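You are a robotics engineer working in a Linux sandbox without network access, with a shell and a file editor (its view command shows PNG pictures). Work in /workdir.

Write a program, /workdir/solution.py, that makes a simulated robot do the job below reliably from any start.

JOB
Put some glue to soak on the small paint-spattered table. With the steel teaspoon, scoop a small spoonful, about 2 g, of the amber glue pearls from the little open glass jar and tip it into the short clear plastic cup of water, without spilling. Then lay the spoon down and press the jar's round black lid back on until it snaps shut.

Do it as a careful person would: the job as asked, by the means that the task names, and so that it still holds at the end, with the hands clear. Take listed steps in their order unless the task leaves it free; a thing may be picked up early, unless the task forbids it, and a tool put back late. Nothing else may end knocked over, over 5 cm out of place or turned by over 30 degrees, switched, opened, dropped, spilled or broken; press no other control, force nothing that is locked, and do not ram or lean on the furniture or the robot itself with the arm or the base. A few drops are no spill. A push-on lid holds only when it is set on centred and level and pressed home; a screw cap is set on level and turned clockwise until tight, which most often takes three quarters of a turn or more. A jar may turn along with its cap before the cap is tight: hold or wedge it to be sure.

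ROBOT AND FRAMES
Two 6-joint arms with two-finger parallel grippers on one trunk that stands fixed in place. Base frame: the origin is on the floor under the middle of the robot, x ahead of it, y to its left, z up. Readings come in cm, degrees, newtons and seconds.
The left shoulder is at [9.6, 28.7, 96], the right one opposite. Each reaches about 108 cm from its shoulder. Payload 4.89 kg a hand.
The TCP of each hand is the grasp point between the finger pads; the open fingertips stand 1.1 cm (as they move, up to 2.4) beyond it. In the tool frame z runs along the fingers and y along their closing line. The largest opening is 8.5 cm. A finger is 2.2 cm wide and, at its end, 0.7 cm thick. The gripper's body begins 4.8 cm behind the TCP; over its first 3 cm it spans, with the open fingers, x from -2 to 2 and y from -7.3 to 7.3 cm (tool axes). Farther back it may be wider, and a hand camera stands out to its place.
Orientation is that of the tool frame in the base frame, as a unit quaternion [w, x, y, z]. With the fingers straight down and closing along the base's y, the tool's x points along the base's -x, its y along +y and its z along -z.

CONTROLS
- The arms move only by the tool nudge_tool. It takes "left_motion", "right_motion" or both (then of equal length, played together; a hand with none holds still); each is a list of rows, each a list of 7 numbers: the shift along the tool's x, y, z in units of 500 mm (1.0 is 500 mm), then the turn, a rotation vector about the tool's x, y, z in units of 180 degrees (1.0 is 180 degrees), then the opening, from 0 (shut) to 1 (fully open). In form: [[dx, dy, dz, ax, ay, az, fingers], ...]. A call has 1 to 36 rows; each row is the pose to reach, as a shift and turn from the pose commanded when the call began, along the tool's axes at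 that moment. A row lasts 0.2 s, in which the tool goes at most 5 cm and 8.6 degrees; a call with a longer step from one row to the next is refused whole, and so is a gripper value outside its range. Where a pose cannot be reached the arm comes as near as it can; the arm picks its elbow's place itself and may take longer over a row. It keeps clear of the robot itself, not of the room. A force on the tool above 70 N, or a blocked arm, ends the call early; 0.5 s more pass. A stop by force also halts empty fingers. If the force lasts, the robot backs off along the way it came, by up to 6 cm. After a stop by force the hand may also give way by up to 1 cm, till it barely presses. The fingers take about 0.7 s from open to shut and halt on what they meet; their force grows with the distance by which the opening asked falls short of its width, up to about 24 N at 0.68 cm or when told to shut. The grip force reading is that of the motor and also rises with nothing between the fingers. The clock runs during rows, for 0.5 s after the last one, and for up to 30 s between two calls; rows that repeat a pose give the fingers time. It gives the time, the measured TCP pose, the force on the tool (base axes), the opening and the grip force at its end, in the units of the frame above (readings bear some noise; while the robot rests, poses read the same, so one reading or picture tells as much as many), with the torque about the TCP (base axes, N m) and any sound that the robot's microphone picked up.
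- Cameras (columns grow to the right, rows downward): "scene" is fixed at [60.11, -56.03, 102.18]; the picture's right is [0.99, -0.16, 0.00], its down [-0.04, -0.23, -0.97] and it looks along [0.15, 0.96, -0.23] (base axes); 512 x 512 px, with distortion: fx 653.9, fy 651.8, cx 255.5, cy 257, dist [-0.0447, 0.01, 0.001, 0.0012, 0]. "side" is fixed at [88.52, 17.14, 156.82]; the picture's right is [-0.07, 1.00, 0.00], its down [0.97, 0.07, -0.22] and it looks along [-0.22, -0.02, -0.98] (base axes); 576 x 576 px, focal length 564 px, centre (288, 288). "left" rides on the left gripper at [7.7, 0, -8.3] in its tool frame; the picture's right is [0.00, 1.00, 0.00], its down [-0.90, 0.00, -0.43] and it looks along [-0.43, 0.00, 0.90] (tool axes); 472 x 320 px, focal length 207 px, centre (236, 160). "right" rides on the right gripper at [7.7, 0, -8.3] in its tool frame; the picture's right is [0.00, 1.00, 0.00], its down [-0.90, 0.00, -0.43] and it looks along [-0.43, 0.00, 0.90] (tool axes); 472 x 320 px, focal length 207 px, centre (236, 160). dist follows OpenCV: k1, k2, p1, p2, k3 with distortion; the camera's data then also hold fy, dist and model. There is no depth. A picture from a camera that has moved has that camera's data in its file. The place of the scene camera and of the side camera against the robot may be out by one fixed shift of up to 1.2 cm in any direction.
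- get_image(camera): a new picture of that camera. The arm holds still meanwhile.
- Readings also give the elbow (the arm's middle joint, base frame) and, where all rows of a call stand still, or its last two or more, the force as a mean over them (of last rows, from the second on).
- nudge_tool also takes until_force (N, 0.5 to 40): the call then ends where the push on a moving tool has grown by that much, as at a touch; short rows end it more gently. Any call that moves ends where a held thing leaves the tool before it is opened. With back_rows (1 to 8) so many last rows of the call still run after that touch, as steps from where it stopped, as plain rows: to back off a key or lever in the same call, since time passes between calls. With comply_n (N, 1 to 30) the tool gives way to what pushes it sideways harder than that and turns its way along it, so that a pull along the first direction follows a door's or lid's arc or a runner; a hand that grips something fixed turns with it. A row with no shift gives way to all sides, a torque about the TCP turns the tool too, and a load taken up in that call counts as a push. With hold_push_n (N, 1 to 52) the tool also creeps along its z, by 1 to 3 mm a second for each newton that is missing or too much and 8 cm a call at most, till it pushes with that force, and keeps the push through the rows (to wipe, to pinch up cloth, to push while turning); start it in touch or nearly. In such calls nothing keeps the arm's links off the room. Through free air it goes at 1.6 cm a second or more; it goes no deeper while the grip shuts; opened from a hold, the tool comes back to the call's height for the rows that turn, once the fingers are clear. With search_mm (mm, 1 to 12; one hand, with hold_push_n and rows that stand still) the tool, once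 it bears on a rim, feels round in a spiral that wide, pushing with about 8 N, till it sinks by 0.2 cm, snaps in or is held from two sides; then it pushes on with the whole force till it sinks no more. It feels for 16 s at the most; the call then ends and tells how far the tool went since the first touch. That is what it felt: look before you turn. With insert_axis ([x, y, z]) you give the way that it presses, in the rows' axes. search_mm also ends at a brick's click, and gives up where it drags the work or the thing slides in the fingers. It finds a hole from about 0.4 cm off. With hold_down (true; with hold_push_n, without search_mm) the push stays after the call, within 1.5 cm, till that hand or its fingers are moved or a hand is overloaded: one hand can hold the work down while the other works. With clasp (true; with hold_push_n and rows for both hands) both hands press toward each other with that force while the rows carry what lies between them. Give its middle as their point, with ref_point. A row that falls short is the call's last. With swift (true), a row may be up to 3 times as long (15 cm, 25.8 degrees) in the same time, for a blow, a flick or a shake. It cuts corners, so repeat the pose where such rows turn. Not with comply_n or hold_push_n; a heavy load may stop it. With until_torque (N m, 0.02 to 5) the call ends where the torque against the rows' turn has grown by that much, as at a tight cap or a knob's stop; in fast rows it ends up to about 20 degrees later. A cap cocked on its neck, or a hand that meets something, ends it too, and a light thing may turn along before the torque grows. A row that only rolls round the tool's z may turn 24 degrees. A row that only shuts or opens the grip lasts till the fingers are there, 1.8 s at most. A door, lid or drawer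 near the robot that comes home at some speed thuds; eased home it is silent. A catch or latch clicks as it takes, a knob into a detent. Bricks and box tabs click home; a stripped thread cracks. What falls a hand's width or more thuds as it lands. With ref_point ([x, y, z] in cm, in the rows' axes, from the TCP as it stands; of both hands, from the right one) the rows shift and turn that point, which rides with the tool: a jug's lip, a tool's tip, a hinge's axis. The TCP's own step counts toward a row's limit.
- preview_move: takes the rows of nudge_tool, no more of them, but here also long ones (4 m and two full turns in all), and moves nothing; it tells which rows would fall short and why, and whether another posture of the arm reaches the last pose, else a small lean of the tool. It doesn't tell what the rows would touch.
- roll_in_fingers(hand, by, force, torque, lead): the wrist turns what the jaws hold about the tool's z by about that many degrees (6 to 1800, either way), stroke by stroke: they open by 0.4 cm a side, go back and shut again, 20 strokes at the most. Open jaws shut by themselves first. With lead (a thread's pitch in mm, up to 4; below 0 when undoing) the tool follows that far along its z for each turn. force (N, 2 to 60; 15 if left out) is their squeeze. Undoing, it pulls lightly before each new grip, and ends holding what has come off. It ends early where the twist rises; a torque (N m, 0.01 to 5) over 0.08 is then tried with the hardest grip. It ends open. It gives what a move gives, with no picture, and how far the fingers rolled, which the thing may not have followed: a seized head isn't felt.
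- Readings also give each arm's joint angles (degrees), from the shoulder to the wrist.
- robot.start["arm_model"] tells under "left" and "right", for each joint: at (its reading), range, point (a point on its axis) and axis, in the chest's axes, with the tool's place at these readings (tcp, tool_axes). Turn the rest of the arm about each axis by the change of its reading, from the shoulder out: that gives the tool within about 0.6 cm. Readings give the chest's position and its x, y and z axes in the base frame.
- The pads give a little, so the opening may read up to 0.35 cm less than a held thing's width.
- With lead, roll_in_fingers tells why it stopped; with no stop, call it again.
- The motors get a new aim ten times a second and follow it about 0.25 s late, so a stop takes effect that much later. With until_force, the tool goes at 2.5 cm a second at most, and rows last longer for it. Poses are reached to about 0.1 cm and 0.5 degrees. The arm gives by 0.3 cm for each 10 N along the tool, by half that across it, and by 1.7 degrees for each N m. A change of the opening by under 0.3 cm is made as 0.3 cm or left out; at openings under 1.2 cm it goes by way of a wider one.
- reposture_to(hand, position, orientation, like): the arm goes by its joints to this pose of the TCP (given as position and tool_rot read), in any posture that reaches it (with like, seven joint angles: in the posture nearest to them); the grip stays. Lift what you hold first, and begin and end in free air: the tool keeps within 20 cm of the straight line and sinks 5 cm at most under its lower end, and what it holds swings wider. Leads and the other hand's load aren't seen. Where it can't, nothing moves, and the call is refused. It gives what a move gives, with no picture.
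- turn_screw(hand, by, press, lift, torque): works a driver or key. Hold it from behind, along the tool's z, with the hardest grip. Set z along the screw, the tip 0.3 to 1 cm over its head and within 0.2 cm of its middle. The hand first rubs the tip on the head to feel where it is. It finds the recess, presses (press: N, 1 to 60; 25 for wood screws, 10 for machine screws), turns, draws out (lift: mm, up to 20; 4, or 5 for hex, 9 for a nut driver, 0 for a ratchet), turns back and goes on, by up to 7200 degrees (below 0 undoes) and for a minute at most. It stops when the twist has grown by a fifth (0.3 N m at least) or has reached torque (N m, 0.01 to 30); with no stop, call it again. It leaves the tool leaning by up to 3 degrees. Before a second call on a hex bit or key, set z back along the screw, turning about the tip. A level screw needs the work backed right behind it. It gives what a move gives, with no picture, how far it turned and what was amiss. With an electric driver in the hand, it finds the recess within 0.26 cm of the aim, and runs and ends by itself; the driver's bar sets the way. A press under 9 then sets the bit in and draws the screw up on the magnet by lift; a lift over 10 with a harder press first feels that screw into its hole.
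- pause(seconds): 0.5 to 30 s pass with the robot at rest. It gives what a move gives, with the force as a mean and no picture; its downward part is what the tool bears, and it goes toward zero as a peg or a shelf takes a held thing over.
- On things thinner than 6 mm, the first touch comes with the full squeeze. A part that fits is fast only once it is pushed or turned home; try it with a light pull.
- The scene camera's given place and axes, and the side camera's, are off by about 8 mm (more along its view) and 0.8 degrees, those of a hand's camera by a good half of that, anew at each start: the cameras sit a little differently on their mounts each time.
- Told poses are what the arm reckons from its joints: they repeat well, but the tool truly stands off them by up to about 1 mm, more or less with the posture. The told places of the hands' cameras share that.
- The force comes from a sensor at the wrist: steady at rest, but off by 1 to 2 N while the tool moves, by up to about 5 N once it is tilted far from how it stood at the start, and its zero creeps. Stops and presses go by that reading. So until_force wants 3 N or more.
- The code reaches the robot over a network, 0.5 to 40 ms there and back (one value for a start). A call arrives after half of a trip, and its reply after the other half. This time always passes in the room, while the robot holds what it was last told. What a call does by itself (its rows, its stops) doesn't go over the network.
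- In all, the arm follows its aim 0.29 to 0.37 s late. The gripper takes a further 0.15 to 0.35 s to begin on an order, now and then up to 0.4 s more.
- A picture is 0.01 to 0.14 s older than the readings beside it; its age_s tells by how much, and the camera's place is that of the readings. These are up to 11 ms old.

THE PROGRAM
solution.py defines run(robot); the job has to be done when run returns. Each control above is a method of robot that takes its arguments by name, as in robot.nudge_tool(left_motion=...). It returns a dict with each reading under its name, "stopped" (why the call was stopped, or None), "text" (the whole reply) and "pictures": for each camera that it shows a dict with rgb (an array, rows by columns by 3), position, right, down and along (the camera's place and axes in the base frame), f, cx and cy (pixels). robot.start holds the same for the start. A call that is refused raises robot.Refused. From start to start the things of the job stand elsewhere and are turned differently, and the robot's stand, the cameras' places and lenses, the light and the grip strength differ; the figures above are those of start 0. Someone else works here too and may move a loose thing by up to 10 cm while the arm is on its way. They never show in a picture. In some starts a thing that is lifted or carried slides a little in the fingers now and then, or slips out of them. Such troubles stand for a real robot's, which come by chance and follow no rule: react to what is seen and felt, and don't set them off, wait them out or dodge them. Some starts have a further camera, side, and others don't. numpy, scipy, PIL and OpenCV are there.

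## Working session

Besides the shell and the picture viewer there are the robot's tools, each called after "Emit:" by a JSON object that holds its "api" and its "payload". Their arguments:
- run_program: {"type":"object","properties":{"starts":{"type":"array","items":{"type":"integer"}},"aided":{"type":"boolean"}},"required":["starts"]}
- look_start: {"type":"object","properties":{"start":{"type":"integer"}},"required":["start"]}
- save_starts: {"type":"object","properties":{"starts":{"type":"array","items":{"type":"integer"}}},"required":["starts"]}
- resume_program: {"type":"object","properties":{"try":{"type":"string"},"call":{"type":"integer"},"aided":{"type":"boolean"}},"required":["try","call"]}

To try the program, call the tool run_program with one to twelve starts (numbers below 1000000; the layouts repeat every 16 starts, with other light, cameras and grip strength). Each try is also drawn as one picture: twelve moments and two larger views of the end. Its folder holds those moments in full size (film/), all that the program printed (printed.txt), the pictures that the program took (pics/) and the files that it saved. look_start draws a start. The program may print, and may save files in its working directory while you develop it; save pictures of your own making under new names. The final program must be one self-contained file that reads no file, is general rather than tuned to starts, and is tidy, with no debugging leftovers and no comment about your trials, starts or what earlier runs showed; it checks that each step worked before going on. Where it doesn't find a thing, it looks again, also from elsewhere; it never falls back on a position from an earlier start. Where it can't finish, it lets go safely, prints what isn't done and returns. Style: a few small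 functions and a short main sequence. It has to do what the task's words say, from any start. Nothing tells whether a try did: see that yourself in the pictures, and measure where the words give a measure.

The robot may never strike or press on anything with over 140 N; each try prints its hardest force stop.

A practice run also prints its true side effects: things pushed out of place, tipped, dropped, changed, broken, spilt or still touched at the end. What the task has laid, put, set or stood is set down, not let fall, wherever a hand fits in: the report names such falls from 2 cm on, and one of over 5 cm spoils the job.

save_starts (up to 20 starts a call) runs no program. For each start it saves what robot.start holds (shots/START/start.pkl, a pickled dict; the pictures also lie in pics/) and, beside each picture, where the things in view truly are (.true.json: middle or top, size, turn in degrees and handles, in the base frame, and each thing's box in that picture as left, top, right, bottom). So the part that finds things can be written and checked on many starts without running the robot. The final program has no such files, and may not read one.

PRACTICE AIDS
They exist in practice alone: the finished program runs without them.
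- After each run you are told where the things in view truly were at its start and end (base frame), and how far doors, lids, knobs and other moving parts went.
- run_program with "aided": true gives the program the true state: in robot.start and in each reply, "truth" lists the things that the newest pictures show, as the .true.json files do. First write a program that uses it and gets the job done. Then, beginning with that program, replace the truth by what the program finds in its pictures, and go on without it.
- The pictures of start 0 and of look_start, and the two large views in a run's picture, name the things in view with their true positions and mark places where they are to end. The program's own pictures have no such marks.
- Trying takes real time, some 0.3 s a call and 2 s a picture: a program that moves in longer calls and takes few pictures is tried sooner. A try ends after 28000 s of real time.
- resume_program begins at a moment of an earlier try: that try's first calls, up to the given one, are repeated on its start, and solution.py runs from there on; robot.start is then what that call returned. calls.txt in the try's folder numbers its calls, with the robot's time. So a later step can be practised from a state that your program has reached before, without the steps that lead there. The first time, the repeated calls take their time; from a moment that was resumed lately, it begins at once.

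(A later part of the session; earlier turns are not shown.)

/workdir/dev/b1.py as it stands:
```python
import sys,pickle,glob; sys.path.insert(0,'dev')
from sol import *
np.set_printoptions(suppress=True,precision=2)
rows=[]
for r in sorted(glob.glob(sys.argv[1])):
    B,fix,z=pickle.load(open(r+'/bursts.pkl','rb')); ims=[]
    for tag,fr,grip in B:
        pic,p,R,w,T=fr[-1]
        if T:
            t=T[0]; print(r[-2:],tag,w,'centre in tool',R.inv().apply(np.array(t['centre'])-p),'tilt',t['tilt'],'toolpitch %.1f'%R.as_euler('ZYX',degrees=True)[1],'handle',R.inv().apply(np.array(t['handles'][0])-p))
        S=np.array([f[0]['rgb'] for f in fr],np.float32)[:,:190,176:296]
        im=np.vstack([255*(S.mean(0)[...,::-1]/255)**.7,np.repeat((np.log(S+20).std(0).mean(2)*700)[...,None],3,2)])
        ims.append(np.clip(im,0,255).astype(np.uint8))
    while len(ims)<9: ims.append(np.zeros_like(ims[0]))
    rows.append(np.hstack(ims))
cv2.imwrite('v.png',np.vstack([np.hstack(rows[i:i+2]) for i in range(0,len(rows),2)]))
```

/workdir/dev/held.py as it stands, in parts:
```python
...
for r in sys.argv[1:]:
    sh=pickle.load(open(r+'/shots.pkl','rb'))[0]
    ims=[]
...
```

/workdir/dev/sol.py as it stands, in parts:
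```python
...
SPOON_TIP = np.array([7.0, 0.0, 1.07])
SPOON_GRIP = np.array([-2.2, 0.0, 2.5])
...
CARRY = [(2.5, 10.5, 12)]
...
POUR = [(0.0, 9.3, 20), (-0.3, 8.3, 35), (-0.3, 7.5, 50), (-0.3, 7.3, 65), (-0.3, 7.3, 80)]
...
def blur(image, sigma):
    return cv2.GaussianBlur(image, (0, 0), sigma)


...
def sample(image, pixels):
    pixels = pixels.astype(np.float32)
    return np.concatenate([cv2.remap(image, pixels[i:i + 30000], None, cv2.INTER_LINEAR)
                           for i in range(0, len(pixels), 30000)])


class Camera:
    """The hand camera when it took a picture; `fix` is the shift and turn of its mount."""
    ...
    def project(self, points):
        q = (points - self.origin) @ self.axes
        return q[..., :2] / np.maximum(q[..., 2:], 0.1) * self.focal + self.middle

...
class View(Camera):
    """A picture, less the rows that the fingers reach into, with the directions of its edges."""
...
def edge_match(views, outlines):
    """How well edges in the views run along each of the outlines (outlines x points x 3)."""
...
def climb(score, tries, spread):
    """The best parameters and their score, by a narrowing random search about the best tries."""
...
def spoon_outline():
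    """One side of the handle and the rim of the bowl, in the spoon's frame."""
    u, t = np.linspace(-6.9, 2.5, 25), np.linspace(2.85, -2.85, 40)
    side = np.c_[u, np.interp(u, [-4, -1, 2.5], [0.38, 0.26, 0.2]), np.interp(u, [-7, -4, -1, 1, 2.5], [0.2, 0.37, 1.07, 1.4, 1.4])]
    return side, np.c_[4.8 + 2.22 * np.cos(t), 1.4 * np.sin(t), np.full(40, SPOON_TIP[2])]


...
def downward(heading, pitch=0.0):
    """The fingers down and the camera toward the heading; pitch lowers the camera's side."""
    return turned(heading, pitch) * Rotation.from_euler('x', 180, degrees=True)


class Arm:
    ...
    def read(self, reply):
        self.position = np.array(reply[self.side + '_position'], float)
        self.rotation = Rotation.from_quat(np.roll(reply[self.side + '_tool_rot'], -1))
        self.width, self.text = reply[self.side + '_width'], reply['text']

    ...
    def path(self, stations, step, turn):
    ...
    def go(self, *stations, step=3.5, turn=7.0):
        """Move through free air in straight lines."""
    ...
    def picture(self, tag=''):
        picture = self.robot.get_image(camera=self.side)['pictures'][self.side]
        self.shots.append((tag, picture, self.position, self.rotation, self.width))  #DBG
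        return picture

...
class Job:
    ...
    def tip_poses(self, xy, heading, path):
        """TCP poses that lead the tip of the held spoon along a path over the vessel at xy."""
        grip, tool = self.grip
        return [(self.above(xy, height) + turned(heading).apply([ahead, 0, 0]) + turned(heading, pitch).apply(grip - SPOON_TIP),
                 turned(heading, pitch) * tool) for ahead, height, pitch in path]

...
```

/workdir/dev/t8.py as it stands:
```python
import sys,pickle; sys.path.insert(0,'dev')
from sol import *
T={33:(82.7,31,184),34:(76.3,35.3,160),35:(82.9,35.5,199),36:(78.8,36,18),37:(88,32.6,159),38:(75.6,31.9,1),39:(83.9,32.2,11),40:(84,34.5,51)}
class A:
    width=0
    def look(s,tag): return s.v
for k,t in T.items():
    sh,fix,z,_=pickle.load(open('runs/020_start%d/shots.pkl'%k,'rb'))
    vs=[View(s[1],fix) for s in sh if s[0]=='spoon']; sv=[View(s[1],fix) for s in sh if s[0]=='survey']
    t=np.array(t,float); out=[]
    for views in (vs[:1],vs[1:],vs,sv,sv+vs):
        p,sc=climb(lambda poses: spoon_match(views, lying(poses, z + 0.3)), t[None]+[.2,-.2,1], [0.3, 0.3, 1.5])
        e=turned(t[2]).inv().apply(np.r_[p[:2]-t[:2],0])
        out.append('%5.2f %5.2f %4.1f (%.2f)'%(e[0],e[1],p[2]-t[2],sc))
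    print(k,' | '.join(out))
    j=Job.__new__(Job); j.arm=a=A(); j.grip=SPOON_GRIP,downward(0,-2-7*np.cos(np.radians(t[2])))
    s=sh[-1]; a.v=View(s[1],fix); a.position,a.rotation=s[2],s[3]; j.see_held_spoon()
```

View /workdir/v.png

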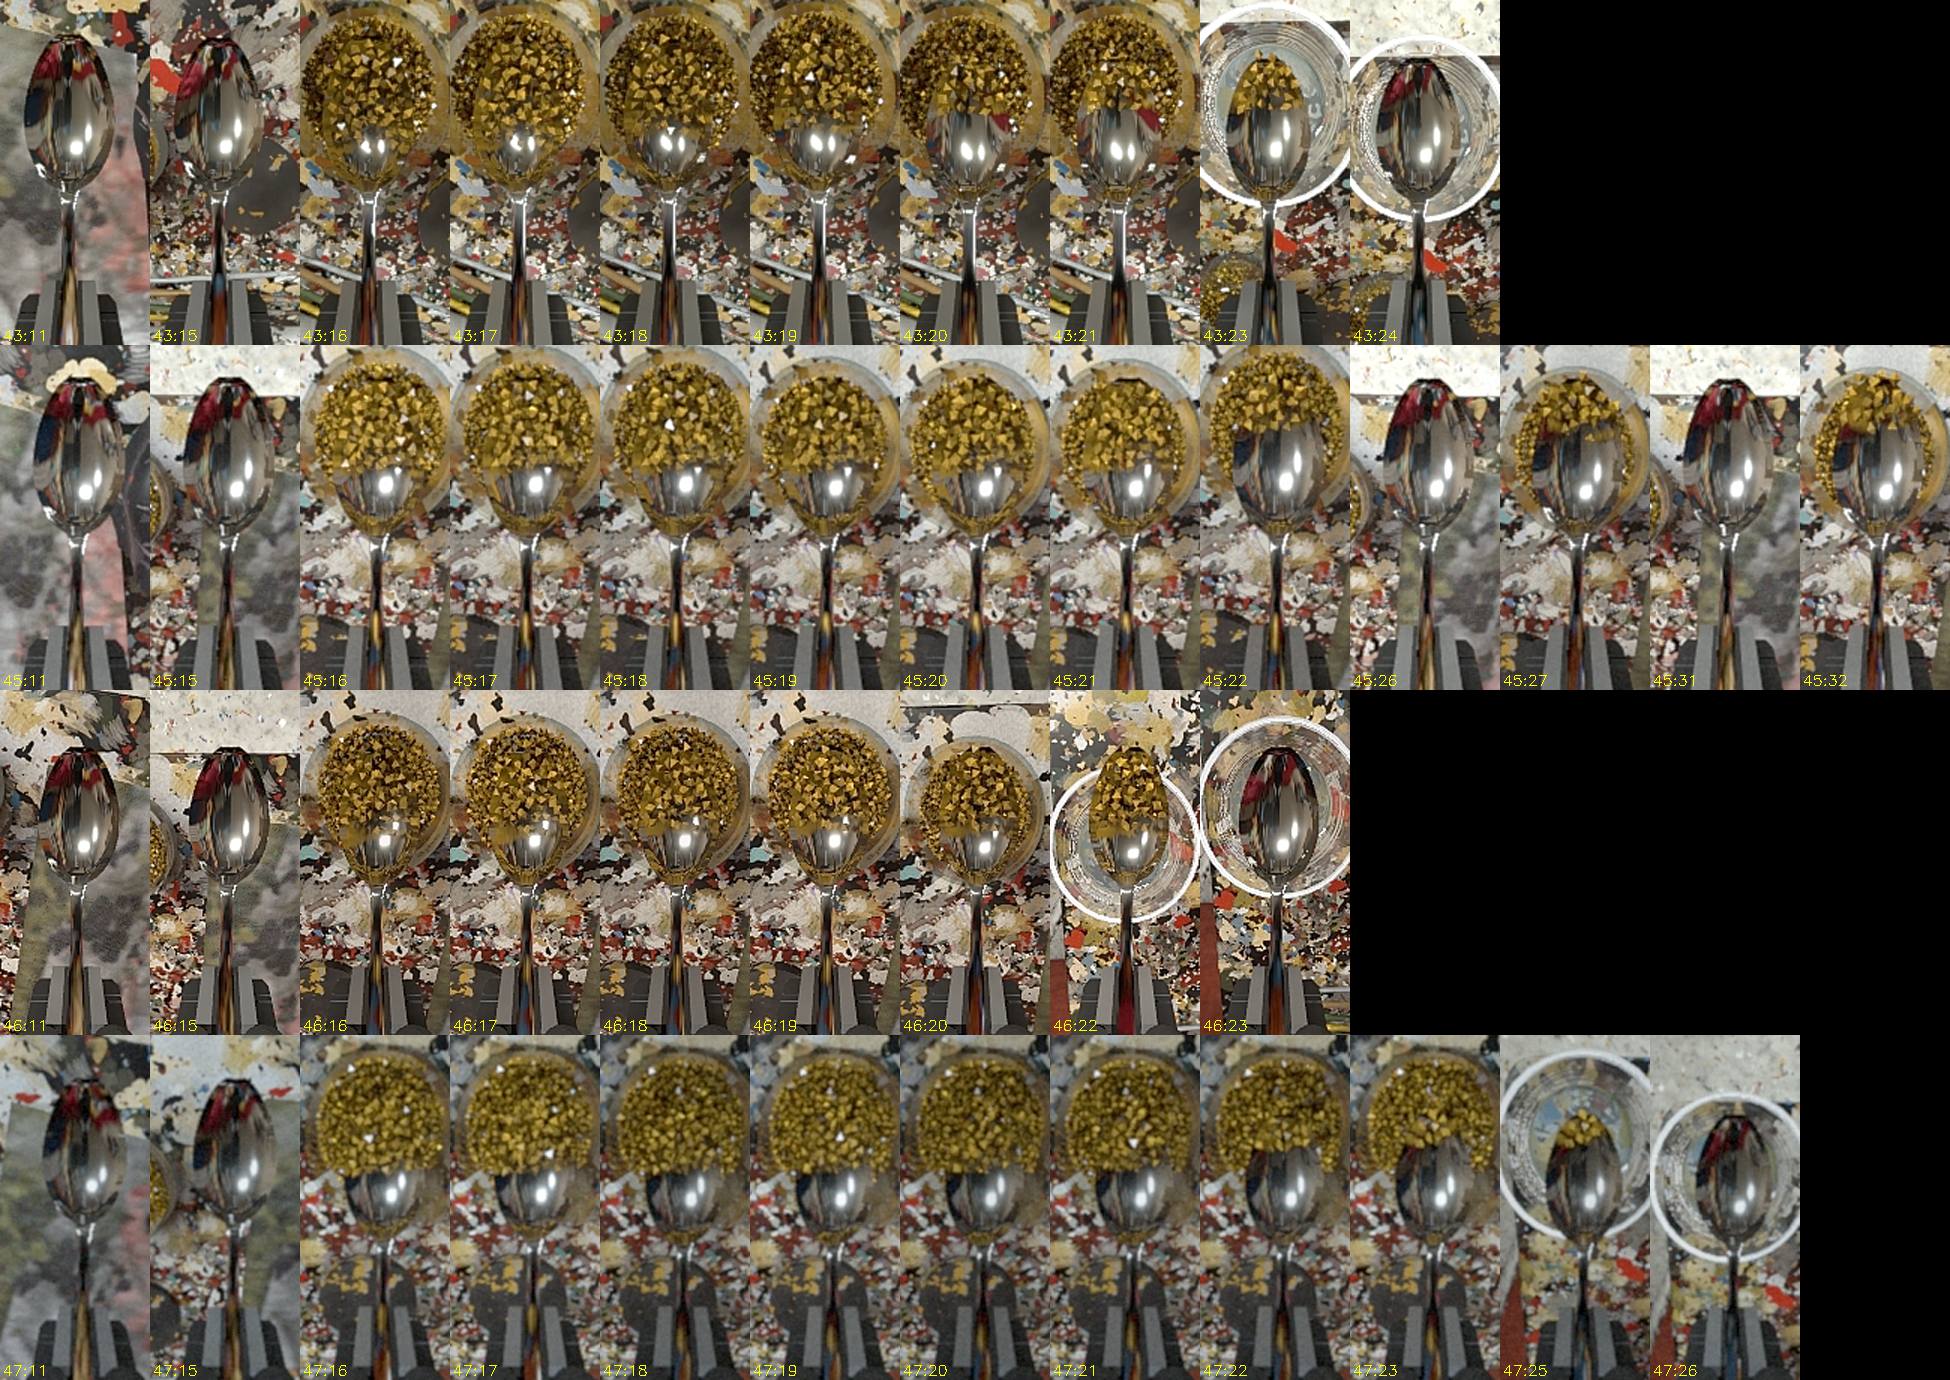

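```bash
cd /workdir && for s in 43 47; do tail -n 32 runs/024_start$s/log.txt | grep -v '^right\|^chest\|elbow\|joint' | cut -c1-200; tail -4 runs/024_start$s/calls.txt; done; sed -i 's/^    while len(ims)<9/    if not ims: continue\n    while len(ims)<9/' dev/b1.py; python3 dev/b1.py 'runs/024_*' | tail -18
```

```text
fix [ 0.19 -0.06  0.74] [-0.21  0.04 -0.01] 66.0
  spoon [ 94.42  38.64 347.76] score 0.91
(jar 0.26) (cup 0.41) (lid 0.32) spoon look [ 94.42  38.68 346.93] score 1.08 offset 0
spoon look [ 94.29  38.7  346.87] score 0.89 offset 0
touch True [0.01 0.04 0.07]
width 0.76
  STOP stopped in row 7 (left hand): the held thing left the tool; the commanded pose is now the measured one [89.24 39.1  76.91]
SLIPPED time: 58.0
left_position: [89.24, 39.1, 76.91]
left_tool_rot: [-0.022, 0.978, -0.112, 0.173]
left_contact_force: [1.0, 0.4, 0.2]
left_wrist_torque: [-0.06, 0.18, -0.04]
left_width: 0.0
left_grasp_force: 22.1
stopped in row 7 (left hand): the held thing left the tool; the commanded pose is now the measured one
31 52.5 s nudge_tool
32 54.5 s nudge_tool
33 56.2 s nudge_tool
34 58.0 s nudge_tool
fix [-0.28  0.17 -0.19] [-0.03 -0.17 -0.25] 66.09
  spoon [ 89.35  41.82 292.42] score 0.82
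(jar 0.45) (cup 0.42) (lid 0.33) spoon look [ 89.33  41.8  292.87] score 1.08 offset 0
spoon look [ 89.36  41.86 292.5 ] score 1.00 offset 0
touch True [0.09 0.03 0.05]
width 0.8
  STOP stopped in row 9 (left hand): the held thing left the tool; the commanded pose is now the measured one [85.2  43.82 77.92]
SLIPPED time: 56.5
left_position: [85.2, 43.82, 77.92]
left_tool_rot: [-0.097, 0.819, -0.547, 0.144]
left_contact_force: [0.2, -0.3, -1.3]
left_wrist_torque: [0.02, -0.03, 0.0]
left_width: 0.0
left_grasp_force: 29.2
stopped in row 9 (left hand): the held thing left the tool; the commanded pose is now the measured one
30 50.5 s nudge_tool
31 52.5 s nudge_tool
32 54.2 s nudge_tool
33 56.5 s nudge_tool
45  0.77 centre in tool [ 2.11 -0.03  2.3 ] tilt 8 toolpitch -0.7 handle [ 0.19 -0.    2.08]
45 empty 0.77 centre in tool [ 2.08 -0.    2.31] tilt 10 toolpitch 1.7 handle [0.17 0.   2.07]
45 low40 0.77 centre in tool [2.13 0.01 2.32] tilt 13 toolpitch 4.1 handle [0.21 0.01 2.06]
45 steep40 0.77 centre in tool [ 2.09 -0.03  2.35] tilt 26 toolpitch 17.8 handle [ 0.23 -0.03  2.11]
45 low44 0.77 centre in tool [ 2.1  -0.01  2.28] tilt 13 toolpitch 4.8 handle [ 0.17 -0.01  2.04]
45 low46 0.77 centre in tool [2.05 0.04 2.31] tilt 13 toolpitch 4.7 handle [0.12 0.05 2.07]
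45 steep46 0.77 centre in tool [2.11 0.04 2.33] tilt 26 toolpitch 17.6 handle [0.25 0.05 2.08]
45 low48 0.77 centre in tool [2.1  0.06 2.34] tilt 13 toolpitch 4.5 handle [ 0.17 -0.02  2.09]
45 cup 0.77 centre in tool [2.11 0.01 2.33] tilt 11 toolpitch 1.9 handle [0.2  0.02 2.09]
46  0.79 centre in tool [ 2.1  -0.03  2.18] tilt 9 toolpitch -0.1 handle [ 0.09 -0.06  1.88]
46 empty 0.77 centre in tool [ 2.04 -0.02  2.21] tilt 11 toolpitch 1.3 handle [ 0.13 -0.03  1.95]
46 low40 0.77 centre in tool [2.08 0.03 2.16] tilt 14 toolpitch 4.9 handle [0.16 0.   1.92]
46 steep40 0.77 centre in tool [2.04 0.02 2.17] tilt 26 toolpitch 17.4 handle [0.08 0.   1.94]
46 low44 0.77 centre in tool [ 2.   -0.01  2.21] tilt 14 toolpitch 4.5 handle [ 0.07 -0.02  1.96]
46 low46 0.77 centre in tool [ 2.01 -0.04  2.26] tilt 14 toolpitch 4.9 handle [ 0.08 -0.06  1.92]
46 steep46 0.77 centre in tool [2.   0.   2.16] tilt 27 toolpitch 17.9 handle [ 0.14 -0.01  1.92]
46 low48 0.77 centre in tool [2.05 0.01 2.18] tilt 14 toolpitch 4.7 handle [ 0.12 -0.01  1.94]
46 cup 0.77 centre in tool [2.07 0.   2.17] tilt 11 toolpitch 1.9 handle [ 0.16 -0.01  1.94]
```

View /workdir/v.png

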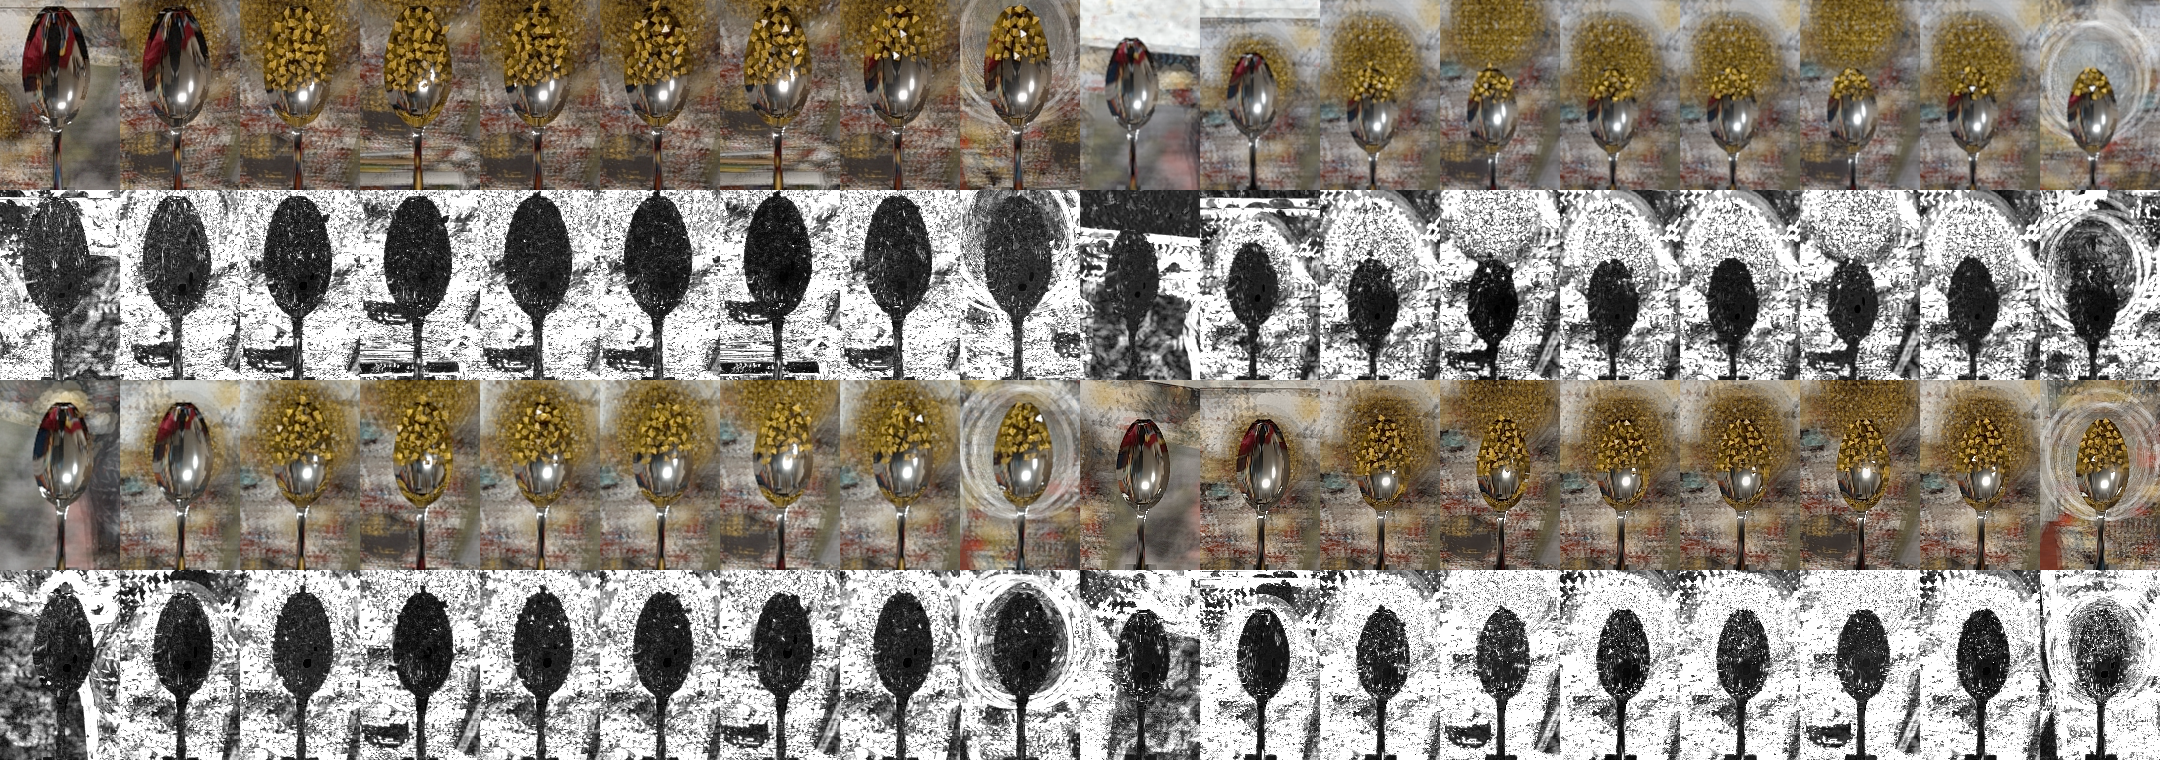

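```bash
cd /workdir && cat > dev/b2.py <<'E'
import sys,pickle,glob; sys.path.insert(0,'dev')
from sol import *
rows=[]
for r in sys.argv[1:]:
    B,fix,z=pickle.load(open(r+'/bursts.pkl','rb')); ims=[]
    c={'45':(72.8,23.4),'46':(72.6,28.1)}[r[-2:]]
    for tag,fr,grip in B:
        if tag not in('empty','low40','low44','low46','low48'): continue
        v=View(fr[0][0],fix); X,Y=np.meshgrid(np.arange(-7,8,.04),np.arange(-7.5,7.5,.04),indexing='ij')
        uv=v.project(np.dstack([X+c[0],Y+c[1],np.full_like(X,z+.2)])).astype(np.float32)
        ims.append(np.clip(255*(cv2.remap(fr[0][0]['rgb'],uv,None,cv2.INTER_CUBIC)[...,::-1]/220)**.8,0,255).astype(np.uint8))
    rows.append(np.hstack(ims))
cv2.imwrite('v.png',np.vstack(rows))
E
python3 dev/b2.py runs/024_start45 runs/024_start46; ls runs/024_start45/film
```

```text
00_0s.png
01_13s.png
02_39s.png
03_51s.png
04_66s.png
05_77s.png
06_98s.png
07_109s.png
08_122s.png
09_137s.png
10_165s.png
11_178s.png
```

View /workdir/v.png

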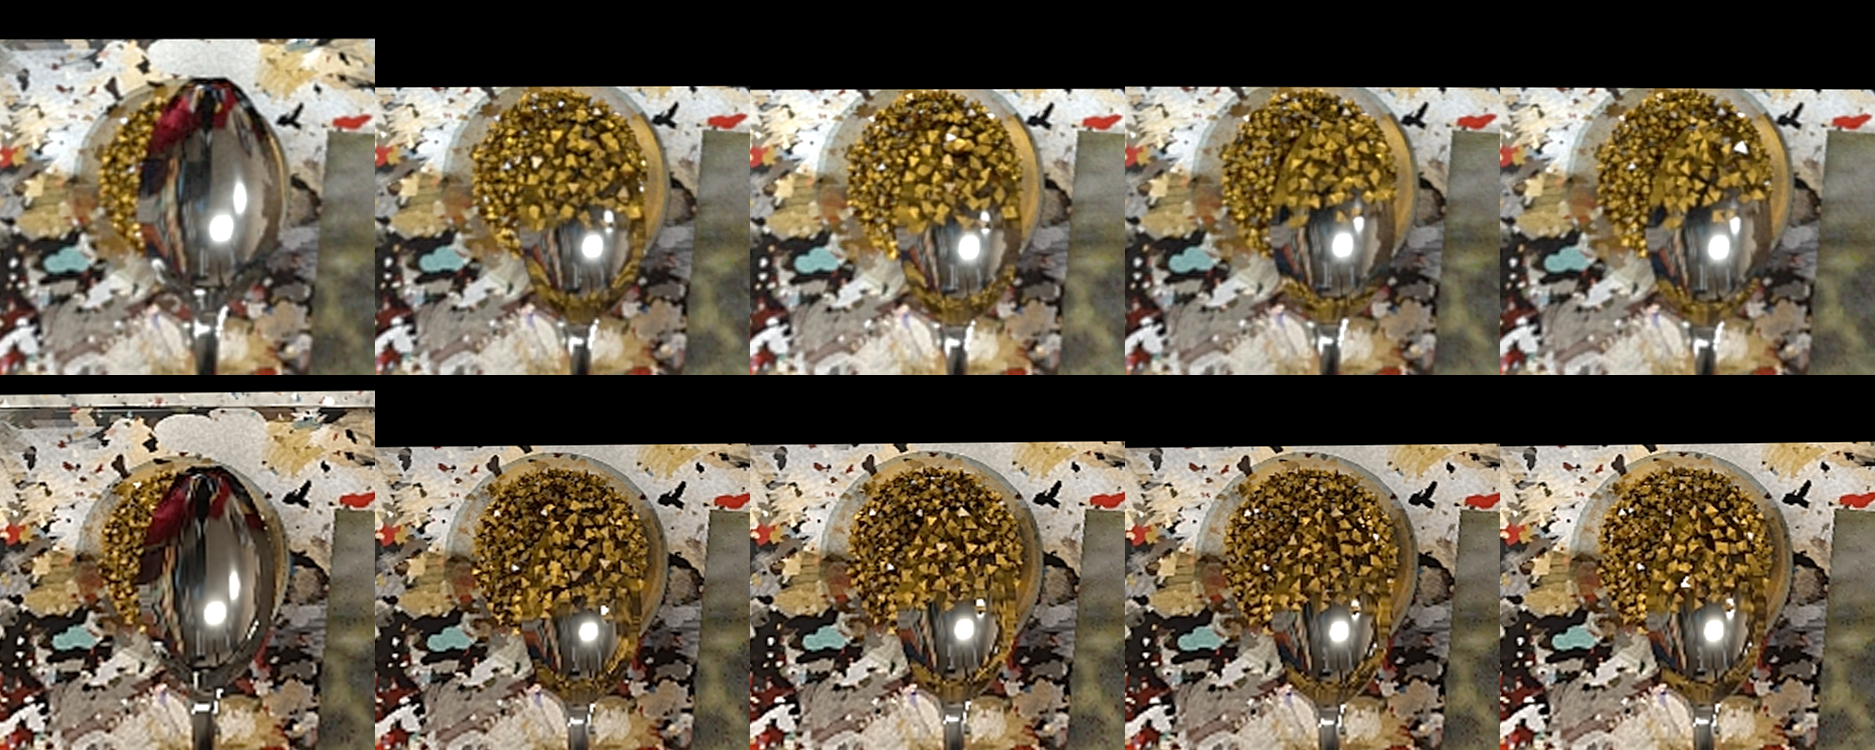

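View /workdir/runs/024_start45/film.png

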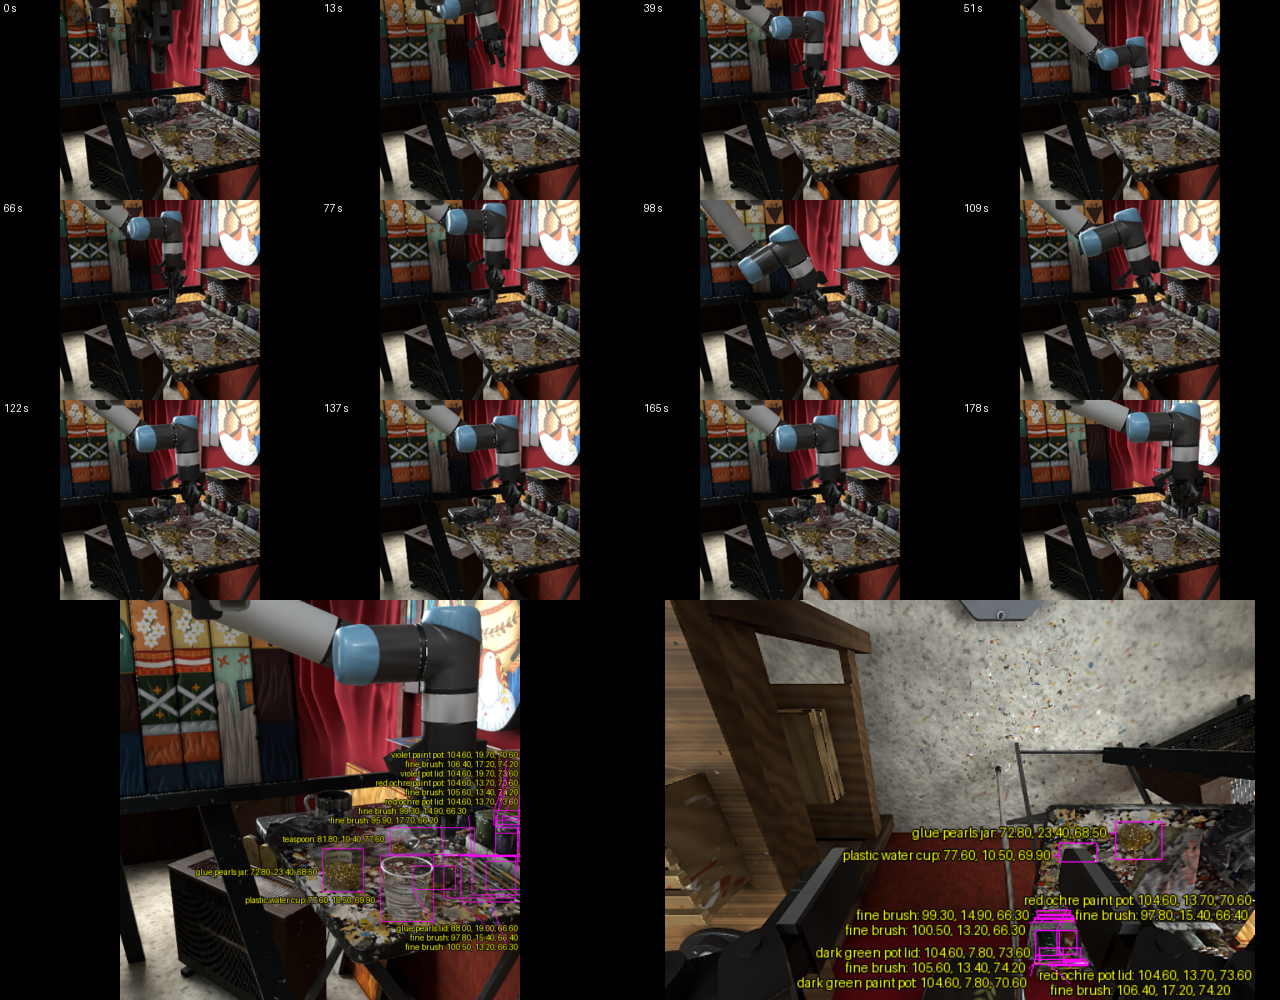

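```bash
cd /workdir && cat > dev/e6.py <<'E'

def run(robot):
    job = Job(robot); arm = job.arm; job.table = 66.05; arm.opening = 0
    job.grip = SPOON_GRIP, downward(0, -9)
    cup = np.array([77.6, 10.5])
    arm.go(*job.tip_poses(cup, 180, POUR), step=0.7, turn=3)
    arm.go(*job.tip_poses(cup, 180, [(0.0, 10, 60), (1.0, 11, 35)] + CARRY))
    ims = []
    for xy in ((76, 17), (72, 19), (80, 19), (74, 28)):
        arm.go((np.array([*xy, 79.]), downward(180, -10))); ims.append(arm.picture()['rgb'][..., ::-1])
    cv2.imwrite('look.png', cv2.resize(np.vstack([np.hstack(ims[:2]), np.hstack(ims[2:])]), None, fx=2, fy=2, interpolation=cv2.INTER_CUBIC))
E
cat dev/sol.py dev/e6.py > solution.py; tail -1 runs/024_start45/calls.txt
```

```text
133 177.6 s get_image
```

Emit:
{"api": "resume_program", "payload": {"try": "runs/024_start45", "call": 133}}

```text
start 45: the program ran to its end; ended at 193 s after 10 calls; force stops 0; side effects: spoon is still touched; picture: runs/025_start45/film.png
truly, at the start (base frame, cm): teaspoon middle [88.8, 40.4, 67.1], turned -9.0 degrees; glue pearls jar middle [72.8, 23.4, 68.5], turned 175.0 degrees; plastic water cup middle [77.6, 10.5, 69.9], turned -102.0 degrees; square-headed lily slat middle [55.6, 65.9, 98.2], turned 0.0 degrees; coppered lily slat middle [47.5, 65.9, 97.9], turned 0.0 degrees; pale lily slat middle [64.1, 65.9, 98.1], turned 0.0 degrees; water lily slat middle [39.5, 65.9, 97.9], turned 0.0 degrees; grape slat middle [72.9, 65.9, 98.0], turned 0.0 degrees; paint rag middle [73.3, 45.6, 67.9], its own corners [[65.0, 44.1, 65.7], [78.7, 41.1, 66.4], [81.0, 46.0, 66.4], [68.0, 49.4, 66.1]], 36% lying open; rinsing mug middle [81.0, 52.4, 69.6], turned 135.0 degrees; plastic palette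 middle [84.3, 37.0, 66.2], turned -90.0 degrees
truly, at the end (base frame, cm): teaspoon middle [71.6, 27.9, 77.1], turned 179.0 degrees; glue pearls jar middle [72.8, 23.4, 68.5], turned 175.0 degrees; plastic water cup middle [77.6, 10.5, 69.9], turned -102.0 degrees; plastic palette middle [84.3, 37.0, 66.2], turned -90.0 degrees; glue pearls lid middle [88.0, 19.0, 66.6], turned -90.0 degrees; paint rag middle [73.3, 45.6, 67.9], its own corners [[65.0, 44.1, 65.7], [78.7, 41.1, 66.4], [81.0, 46.0, 66.4], [68.0, 49.4, 66.1]], 36% lying open; rinsing mug middle [81.0, 52.4, 69.6], turned 135.0 degrees; fine brush middle [95.9, 17.7, 66.2], turned 94.0 degrees; fine brush middle [97.8, 15.4, 66.4], turned 87.0 degrees; fine brush middle [99.3, 14.9, 66.3], turned 87.0 degrees; fine brush middle [103.0, 37.3, 84.9], turned 77.0 degrees; green earth pot lid middle [104.6, 25.6, 73.6], turned -88.0 degrees; dark blue pot lid middle [104.6, 33.3, 73.6], turned -92.0 degrees; green earth paint pot middle [104.6, 25.6, 70.6], turned -88.0 degrees; violet pot lid middle [104.6, 19.7, 73.6], turned -91.0 degrees; dark blue paint pot middle [104.6, 33.3, 70.6], turned -92.0 degrees
```

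```bash
cd /workdir && cat > dev/b3.py <<'E'
import sys,pickle,glob; sys.path.insert(0,'dev')
from sol import *
np.set_printoptions(suppress=True,precision=2,linewidth=200)
def load():
    D=[]
    for r in sorted(glob.glob('runs/024_*')):
        B,fix,z=pickle.load(open(r+'/bursts.pkl','rb'))
        tr=[]
        for tag,fr,grip in B:
            c=np.mean([f[2].inv().apply(np.array(f[4][0]['centre'])-f[1]) for f in fr],0)
            a=np.mean([f[4][0]['tilt']*(-1 if (r[-2:]=='33' and tag=='') else 1)-f[2].as_euler('ZYX',degrees=True)[1] for f in fr])
            tr.append(np.r_[c,a])
        tr=np.array(tr)
        for (tag,fr,grip),t in zip(B,tr):
            t=tr[np.abs(tr[:,0]-t[0])<.25].mean(0)
            D.append((r[-2:],tag,fr,fix,t))
    return D
def place(p,R,t):
    # spoon frame -> base, from centre in tool and pitch
    S=R*downward(0,-t[3]).inv()
    return lambda pts: p+R.apply(t[:3])+S.apply(pts-[0,0,.8])
if __name__=='__main__':
    acc={}
    u,v=np.meshgrid(np.arange(0,8,.02),np.arange(-2,2,.02),indexing='ij')
    for r,tag,fr,fix,t in load():
        if tag in('','cup'): continue
        V=np.array([f[0]['rgb'] for f in fr],np.float32).std(0).mean(2)
        cam=Camera(fr[-1][0],fix); px=cam.project(place(fr[-1][1],fr[-1][2],t)(np.c_[u.ravel(),v.ravel(),np.full(u.size,1.07)])).reshape(*u.shape,2)
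        acc.setdefault(r,[]).append(sample(V,px))
    ims=[]
    for r,a in acc.items():
        m=np.mean(a,0); im=np.dstack([np.clip(m*7,0,255).astype(np.uint8)]*3)
        side,rim=spoon_outline()
        for x,y,_ in np.vstack([rim,side,side*[1,-1,1]]): cv2.circle(im,(int((y+2)/.02),int(x/.02)),1,(0,0,255),-1)
        ims.append(im[::-1])
        g=np.gradient(blur(m.astype(np.float32),2),axis=1); xs=[2.2,2.5,2.75,3,3.5,4,4.5,5,5.5,6,6.4,6.7]
        L=np.array([g[int(x/.02),:100].argmin()*.02-2 for x in xs]); Rr=np.array([g[int(x/.02),100:].argmax()*.02 for x in xs])
        gt=np.gradient(blur(m.astype(np.float32),2)[:,90:110].mean(1))
        print(r,'half',(Rr-L)/2,'mid %.2f'%np.median((Rr+L)/2),'tip',gt[300:].argmax()*.02+6)
    cv2.imwrite('v.png',cv2.resize(np.hstack(ims),None,fx=1.5,fy=1.5))
E
python3 dev/b3.py
```

```text
33 half [0.27 0.5  0.79 0.97 1.23 1.37 1.69 1.37 1.25 1.07 0.91 0.61] mid -0.09 tip 6.92
36 half [0.3  1.18 0.79 0.96 1.22 1.38 1.42 1.38 1.25 1.11 0.89 0.68] mid 0.05 tip 6.96
45 half [0.31 0.53 0.85 1.03 1.26 1.39 1.42 1.39 1.27 1.12 0.86 0.65] mid -0.04 tip 6.94
46 half [0.26 0.42 0.74 1.02 1.25 1.38 1.43 1.39 1.28 1.1  0.88 0.65] mid -0.04 tip 6.96
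```

View /workdir/v.png

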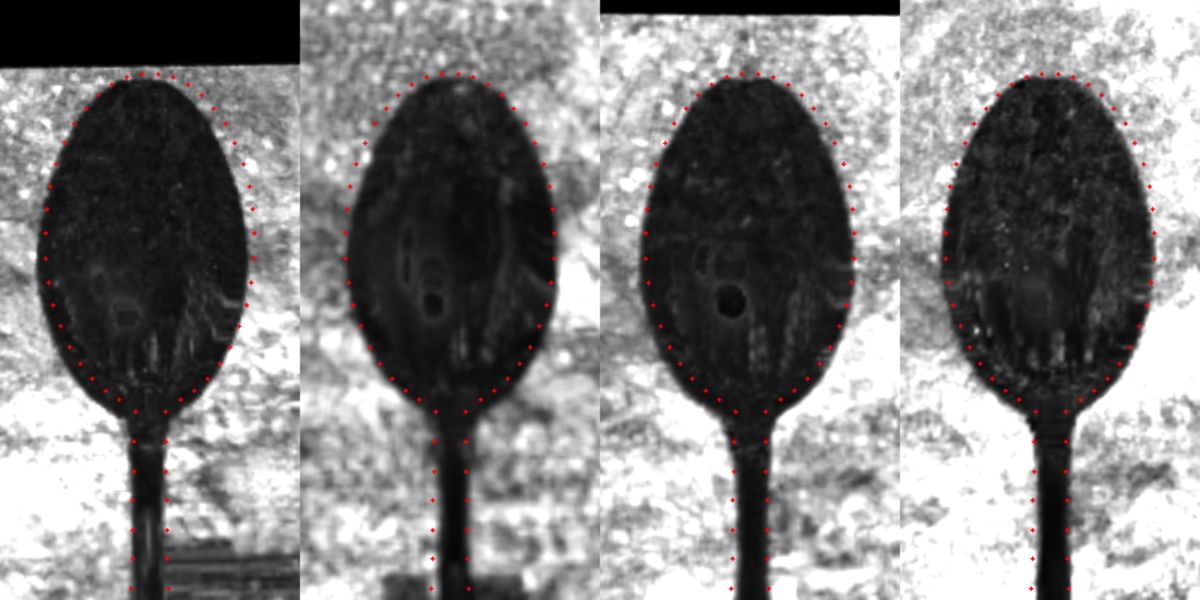

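```bash
cd /workdir && python3 - <<'E'
s=open('dev/sol.py').read()
a="np.c_[4.8 + 2.22 * np.cos(t), 1.4 * np.sin(t), np.full(40, SPOON_TIP[2])]"
assert a in s
s=s.replace(a,"np.c_[4.68 + 2.29 * np.cos(t), np.sin(t) * (1.41 - 0.14 * np.cos(t)), np.full(40, SPOON_TIP[2])]")
open('dev/sol.py','w').write(s)
E
python3 dev/t8.py; cat > dev/b4.py <<'E'
from b3 import *
import time
D=load()
side,rim=spoon_outline(); C=np.array([4.7,0,SPOON_TIP[2]])
def track(fr,fix,grip,tool,mode,idx):
    p,R=fr[-1][1:3]; S=np.array([fr[i][0]['rgb'] for i in idx],np.float32)
    view=View(dict(fr[-1][0],rgb=S.mean(0)),fix)
    V=S.std(0).mean(2)
    if mode[0]=='n': M=V/(blur(V,6)+2)
    elif mode[0]=='s': M=V/(V+15)*3
    elif mode[0]=='l': M=V/15
    def held(tries):
        twists = (R * tool.inv() * Rotation.from_euler('YZ', tries[:, 1:], degrees=True)).as_matrix()
        return lambda points: p + (points - grip - tries[:, None, :1] * [1, 0, 0]) @ twists.transpose(0, 2, 1)
    def fit(tries):
        h=held(tries); g=lambda k: sample(M,view.project(h(C+(rim-C)*k))).mean(1)
        s=sum(g(1+d)-g(1-d) for d in (.04,.1,.25))/3
        if 'e' in mode: s=s+.5*edge_match([view],h(rim))
        return s
    tries=np.stack(np.meshgrid(np.arange(-2,2.1,.2),np.arange(-15,16,2.),[0.]),-1).reshape(-1,3)
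    x,sc=climb(fit,tries,[.1,1,.5])
    return held(x[None]),x,sc
for mode,idx in (('n',range(4)),('s',range(4)),('l',range(4)),('ne',range(4)),('se',range(4)),('se',(0,1,2)),('se',(0,2,3)),('se',(0,2))):
    E=[];t0=time.time()
    for r,tag,fr,fix,t in D:
        tool=downward(0,{'33':5}.get(r,-8.7))
        h,x,sc=track(fr,fix,SPOON_GRIP,tool,mode,idx)
        p,R=fr[-1][1:3]
        e=R.inv().apply(h(SPOON_TIP[None])[0,0]-place(p,R,t)(SPOON_TIP[None])[0]); E.append(np.r_[e,sc,x[1]-{'33':5}.get(r,-8.7)-t[3]])
        if mode=='se' and idx==range(4) and (tag in('','cup','empty','low44')): print('  ',r,tag,E[-1])
    E=np.array(E); print(mode,idx,'mean',E.mean(0),'std',E.std(0),'max',np.abs(E).max(0),'minscore %.2f'%E[:,3].min(),'%.2fs'%((time.time()-t0)/len(D)))
E
cd dev && ln -sfn ../runs runs && python3 b4.py
```

```text
33  0.02 -0.02 -0.8 (0.91) | -0.02 -0.02 -0.2 (0.93) | -0.01 -0.01 -0.6 (0.89) | -0.00 -0.03 -0.5 (0.88) | -0.01 -0.03 -0.4 (0.88)
held [-0.2  2.4 -0.4] * 1.06/0.30 fill 0.02 0
34 -0.08 -0.04 -0.0 (0.95) | -0.07 -0.04  0.1 (0.99) | -0.08 -0.03 -0.0 (0.96) |  0.05 -0.03  0.2 (0.82) | -0.04 -0.04 -0.0 (0.83)
held [-0.4  3.9 -0.1] * 0.92/0.38 fill 0.02 0
35  0.13  0.11 -0.3 (0.80) |  0.09  0.04  0.3 (0.86) |  0.10  0.11 -0.5 (0.79) |  0.10  0.07 -0.1 (0.65) |  0.10  0.08 -0.1 (0.68)
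held [-0.2 -0.2  0.2] * 0.67/0.33 fill 0.00 0
36 -0.05 -0.18  0.9 (0.59) | -0.17  0.11 -2.9 (0.72) | -0.05 -0.20  1.4 (0.67) |  0.05  0.09 -1.2 (0.61) |  0.03  0.11 -1.4 (0.59)
held [-0.3  5.3  0.6] * 0.92/0.33 fill 0.00 0
37  0.07 -0.07  0.6 (0.79) |  0.06 -0.10  1.0 (0.87) |  0.06 -0.10  1.0 (0.81) |  0.14 -0.05 -0.0 (0.75) |  0.10 -0.07  0.4 (0.74)
held [-0.3  1.8 -0.2] * 0.80/0.30 fill 0.01 0
38 -0.01  0.14 -0.5 (1.03) | -0.04  0.13 -0.4 (1.01) | -0.04  0.14 -0.5 (1.01) | -0.00  0.15 -0.2 (0.98) | -0.00  0.15 -0.4 (0.98)
held [-0.5 -1.4 -1.2] * 0.97/0.31 fill 0.00 0
39  0.04 -0.21  0.9 (1.08) |  0.03  0.04 -1.4 (0.85) |  0.04 -0.19  1.1 (0.96) |  0.05 -0.25  0.9 (0.70) |  0.03 -0.22  0.9 (0.72)
held [-0.3  2.5  0.5] * 0.86/0.39 fill 0.00 0
40  0.09 -0.07 -0.4 (1.04) |  0.10 -0.09 -0.4 (0.95) |  0.10 -0.09 -0.4 (1.03) |  0.13 -0.11  0.3 (1.13) |  0.12 -0.10  0.0 (1.10)
held [-0.   2.4 -0.8] * 1.13/0.54 fill 0.00 0
n range(0, 4) mean [0.02 0.05 0.21 0.75 2.41] std [0.04 0.08 0.14 0.1  0.98] max [0.12 0.19 0.45 0.95 4.64] minscore 0.54 0.21s
s range(0, 4) mean [0.01 0.05 0.22 1.15 2.44] std [0.03 0.07 0.15 0.14 1.05] max [0.09 0.19 0.6  1.49 5.62] minscore 0.89 0.23s
l range(0, 4) mean [0.03 0.05 0.05 1.56 1.36] std [0.06 0.1  0.42 0.27 2.54] max [ 0.23  0.26  1.8   2.12 10.34] minscore 1.09 0.30s
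ne range(0, 4) mean [0.03 0.05 0.19 1.21 2.28] std [0.03 0.07 0.1  0.14 0.87] max [0.08 0.18 0.47 1.64 4.69] minscore 0.99 0.30s
   33  [0.05 0.06 0.17 1.49 1.34]
   33 empty [-0.    0.09  0.24  1.6   1.75]
   33 low44 [0.04 0.18 0.15 1.52 1.25]
   33 cup [0.02 0.15 0.24 1.56 1.81]
   36  [ 0.01 -0.03  0.3   1.55  2.42]
   36 empty [ 0.07 -0.08  0.28  1.68  2.83]
   36 low44 [ 0.03 -0.04  0.29  1.42  3.45]
   36 cup [-0.01 -0.06  0.51  1.74  5.02]
   45  [0.01 0.07 0.05 1.72 2.06]
   45 empty [0.06 0.01 0.18 1.89 2.75]
   45 low44 [0.06 0.02 0.02 1.59 1.83]
   45 cup [-0.02  0.04  0.13  1.88  2.55]
   46  [0.07 0.07 0.12 2.   1.48]
   46 empty [0.08 0.04 0.21 2.19 2.01]
   46 low44 [0.01 0.06 0.12 1.54 1.56]
   46 cup [0.03 0.   0.1  1.71 1.39]
se range(0, 4) mean [0.03 0.05 0.19 1.62 2.24] std [0.03 0.08 0.11 0.18 0.93] max [0.08 0.18 0.51 2.19 5.02] minscore 1.40 0.27s
se (0, 1, 2) mean [0.03 0.05 0.19 1.58 2.23] std [0.03 0.07 0.12 0.19 1.01] max [0.06 0.18 0.52 2.1  5.07] minscore 1.31 0.34s
se (0, 2, 3) mean [0.03 0.05 0.19 1.53 2.24] std [0.03 0.07 0.12 0.18 1.04] max [0.08 0.18 0.48 2.06 4.76] minscore 1.29 0.31s
se (0, 2) mean [0.03 0.05 0.18 1.42 2.21] std [0.03 0.07 0.13 0.18 1.05] max [0.13 0.18 0.54 1.86 5.16] minscore 1.07 0.29s
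```

```bash
cd /workdir && cat > dev/t9.py <<'E'
import sys,pickle,glob; sys.path.insert(0,'dev')
from sol import *
np.set_printoptions(suppress=True,precision=2,linewidth=200)
ims=[]
for r in sorted(glob.glob('runs/02[23]_*')):
    sh,fix,z,_=pickle.load(open(r+'/shots.pkl','rb'))
    for s in sh:
        if s[0]=='jar' and s[4]>6:
            v=View(s[1],fix); p,R=s[2],s[3]; out=[]
            for rad,dz in((3.65,1.65),(3.57,.6)):
                t=np.linspace(-.9,.9,40); arc=np.c_[rad*np.cos(t),rad*np.sin(t),np.full(40,dz)]
                f=lambda tries: edge_match([v],p+(arc+tries[:,None]*[1,1,0])@R.as_matrix().T)
                x,sc=climb(f,np.c_[np.arange(-1.5,1.5,.1),np.zeros((30,2))],[.1,.1,0]); out.append('%s %.2f'%(x[:2],sc))
            print(r,out); ims.append(cv2.resize((255*(s[1]['rgb'][110:270,136:336,::-1]/255)**.6).astype(np.uint8),None,fx=2,fy=2))
cv2.imwrite('v.png',np.vstack([np.hstack(ims[:4]),np.hstack(ims[4:8])]))
E
python3 dev/t9.py
```

```text
runs/022_start38 ['[-0.1   0.29] 0.86', '[0.47 0.42] 0.64']
runs/023_start41 ['[-0.12 -0.05] 0.96', '[ 0.01 -0.06] 0.66']
runs/023_start42 ['[-0.12 -0.11] 0.97', '[ 0.01 -0.14] 0.79']
runs/023_start43 ['[-0.2   0.08] 0.86', '[ 0.37 -0.07] 0.69']
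runs/023_start44 ['[-0.06 -0.02] 0.84', '[ 0.49 -0.15] 0.66']
runs/023_start46 ['[-0.12 -0.08] 1.20', '[ 0.4  -0.19] 0.71']
runs/023_start47 ['[-0.07  0.02] 0.70', '[0.45 0.4 ] 0.62']
runs/023_start48 ['[-0.22  0.12] 0.83', '[-0.07 -0.08] 0.87']
```

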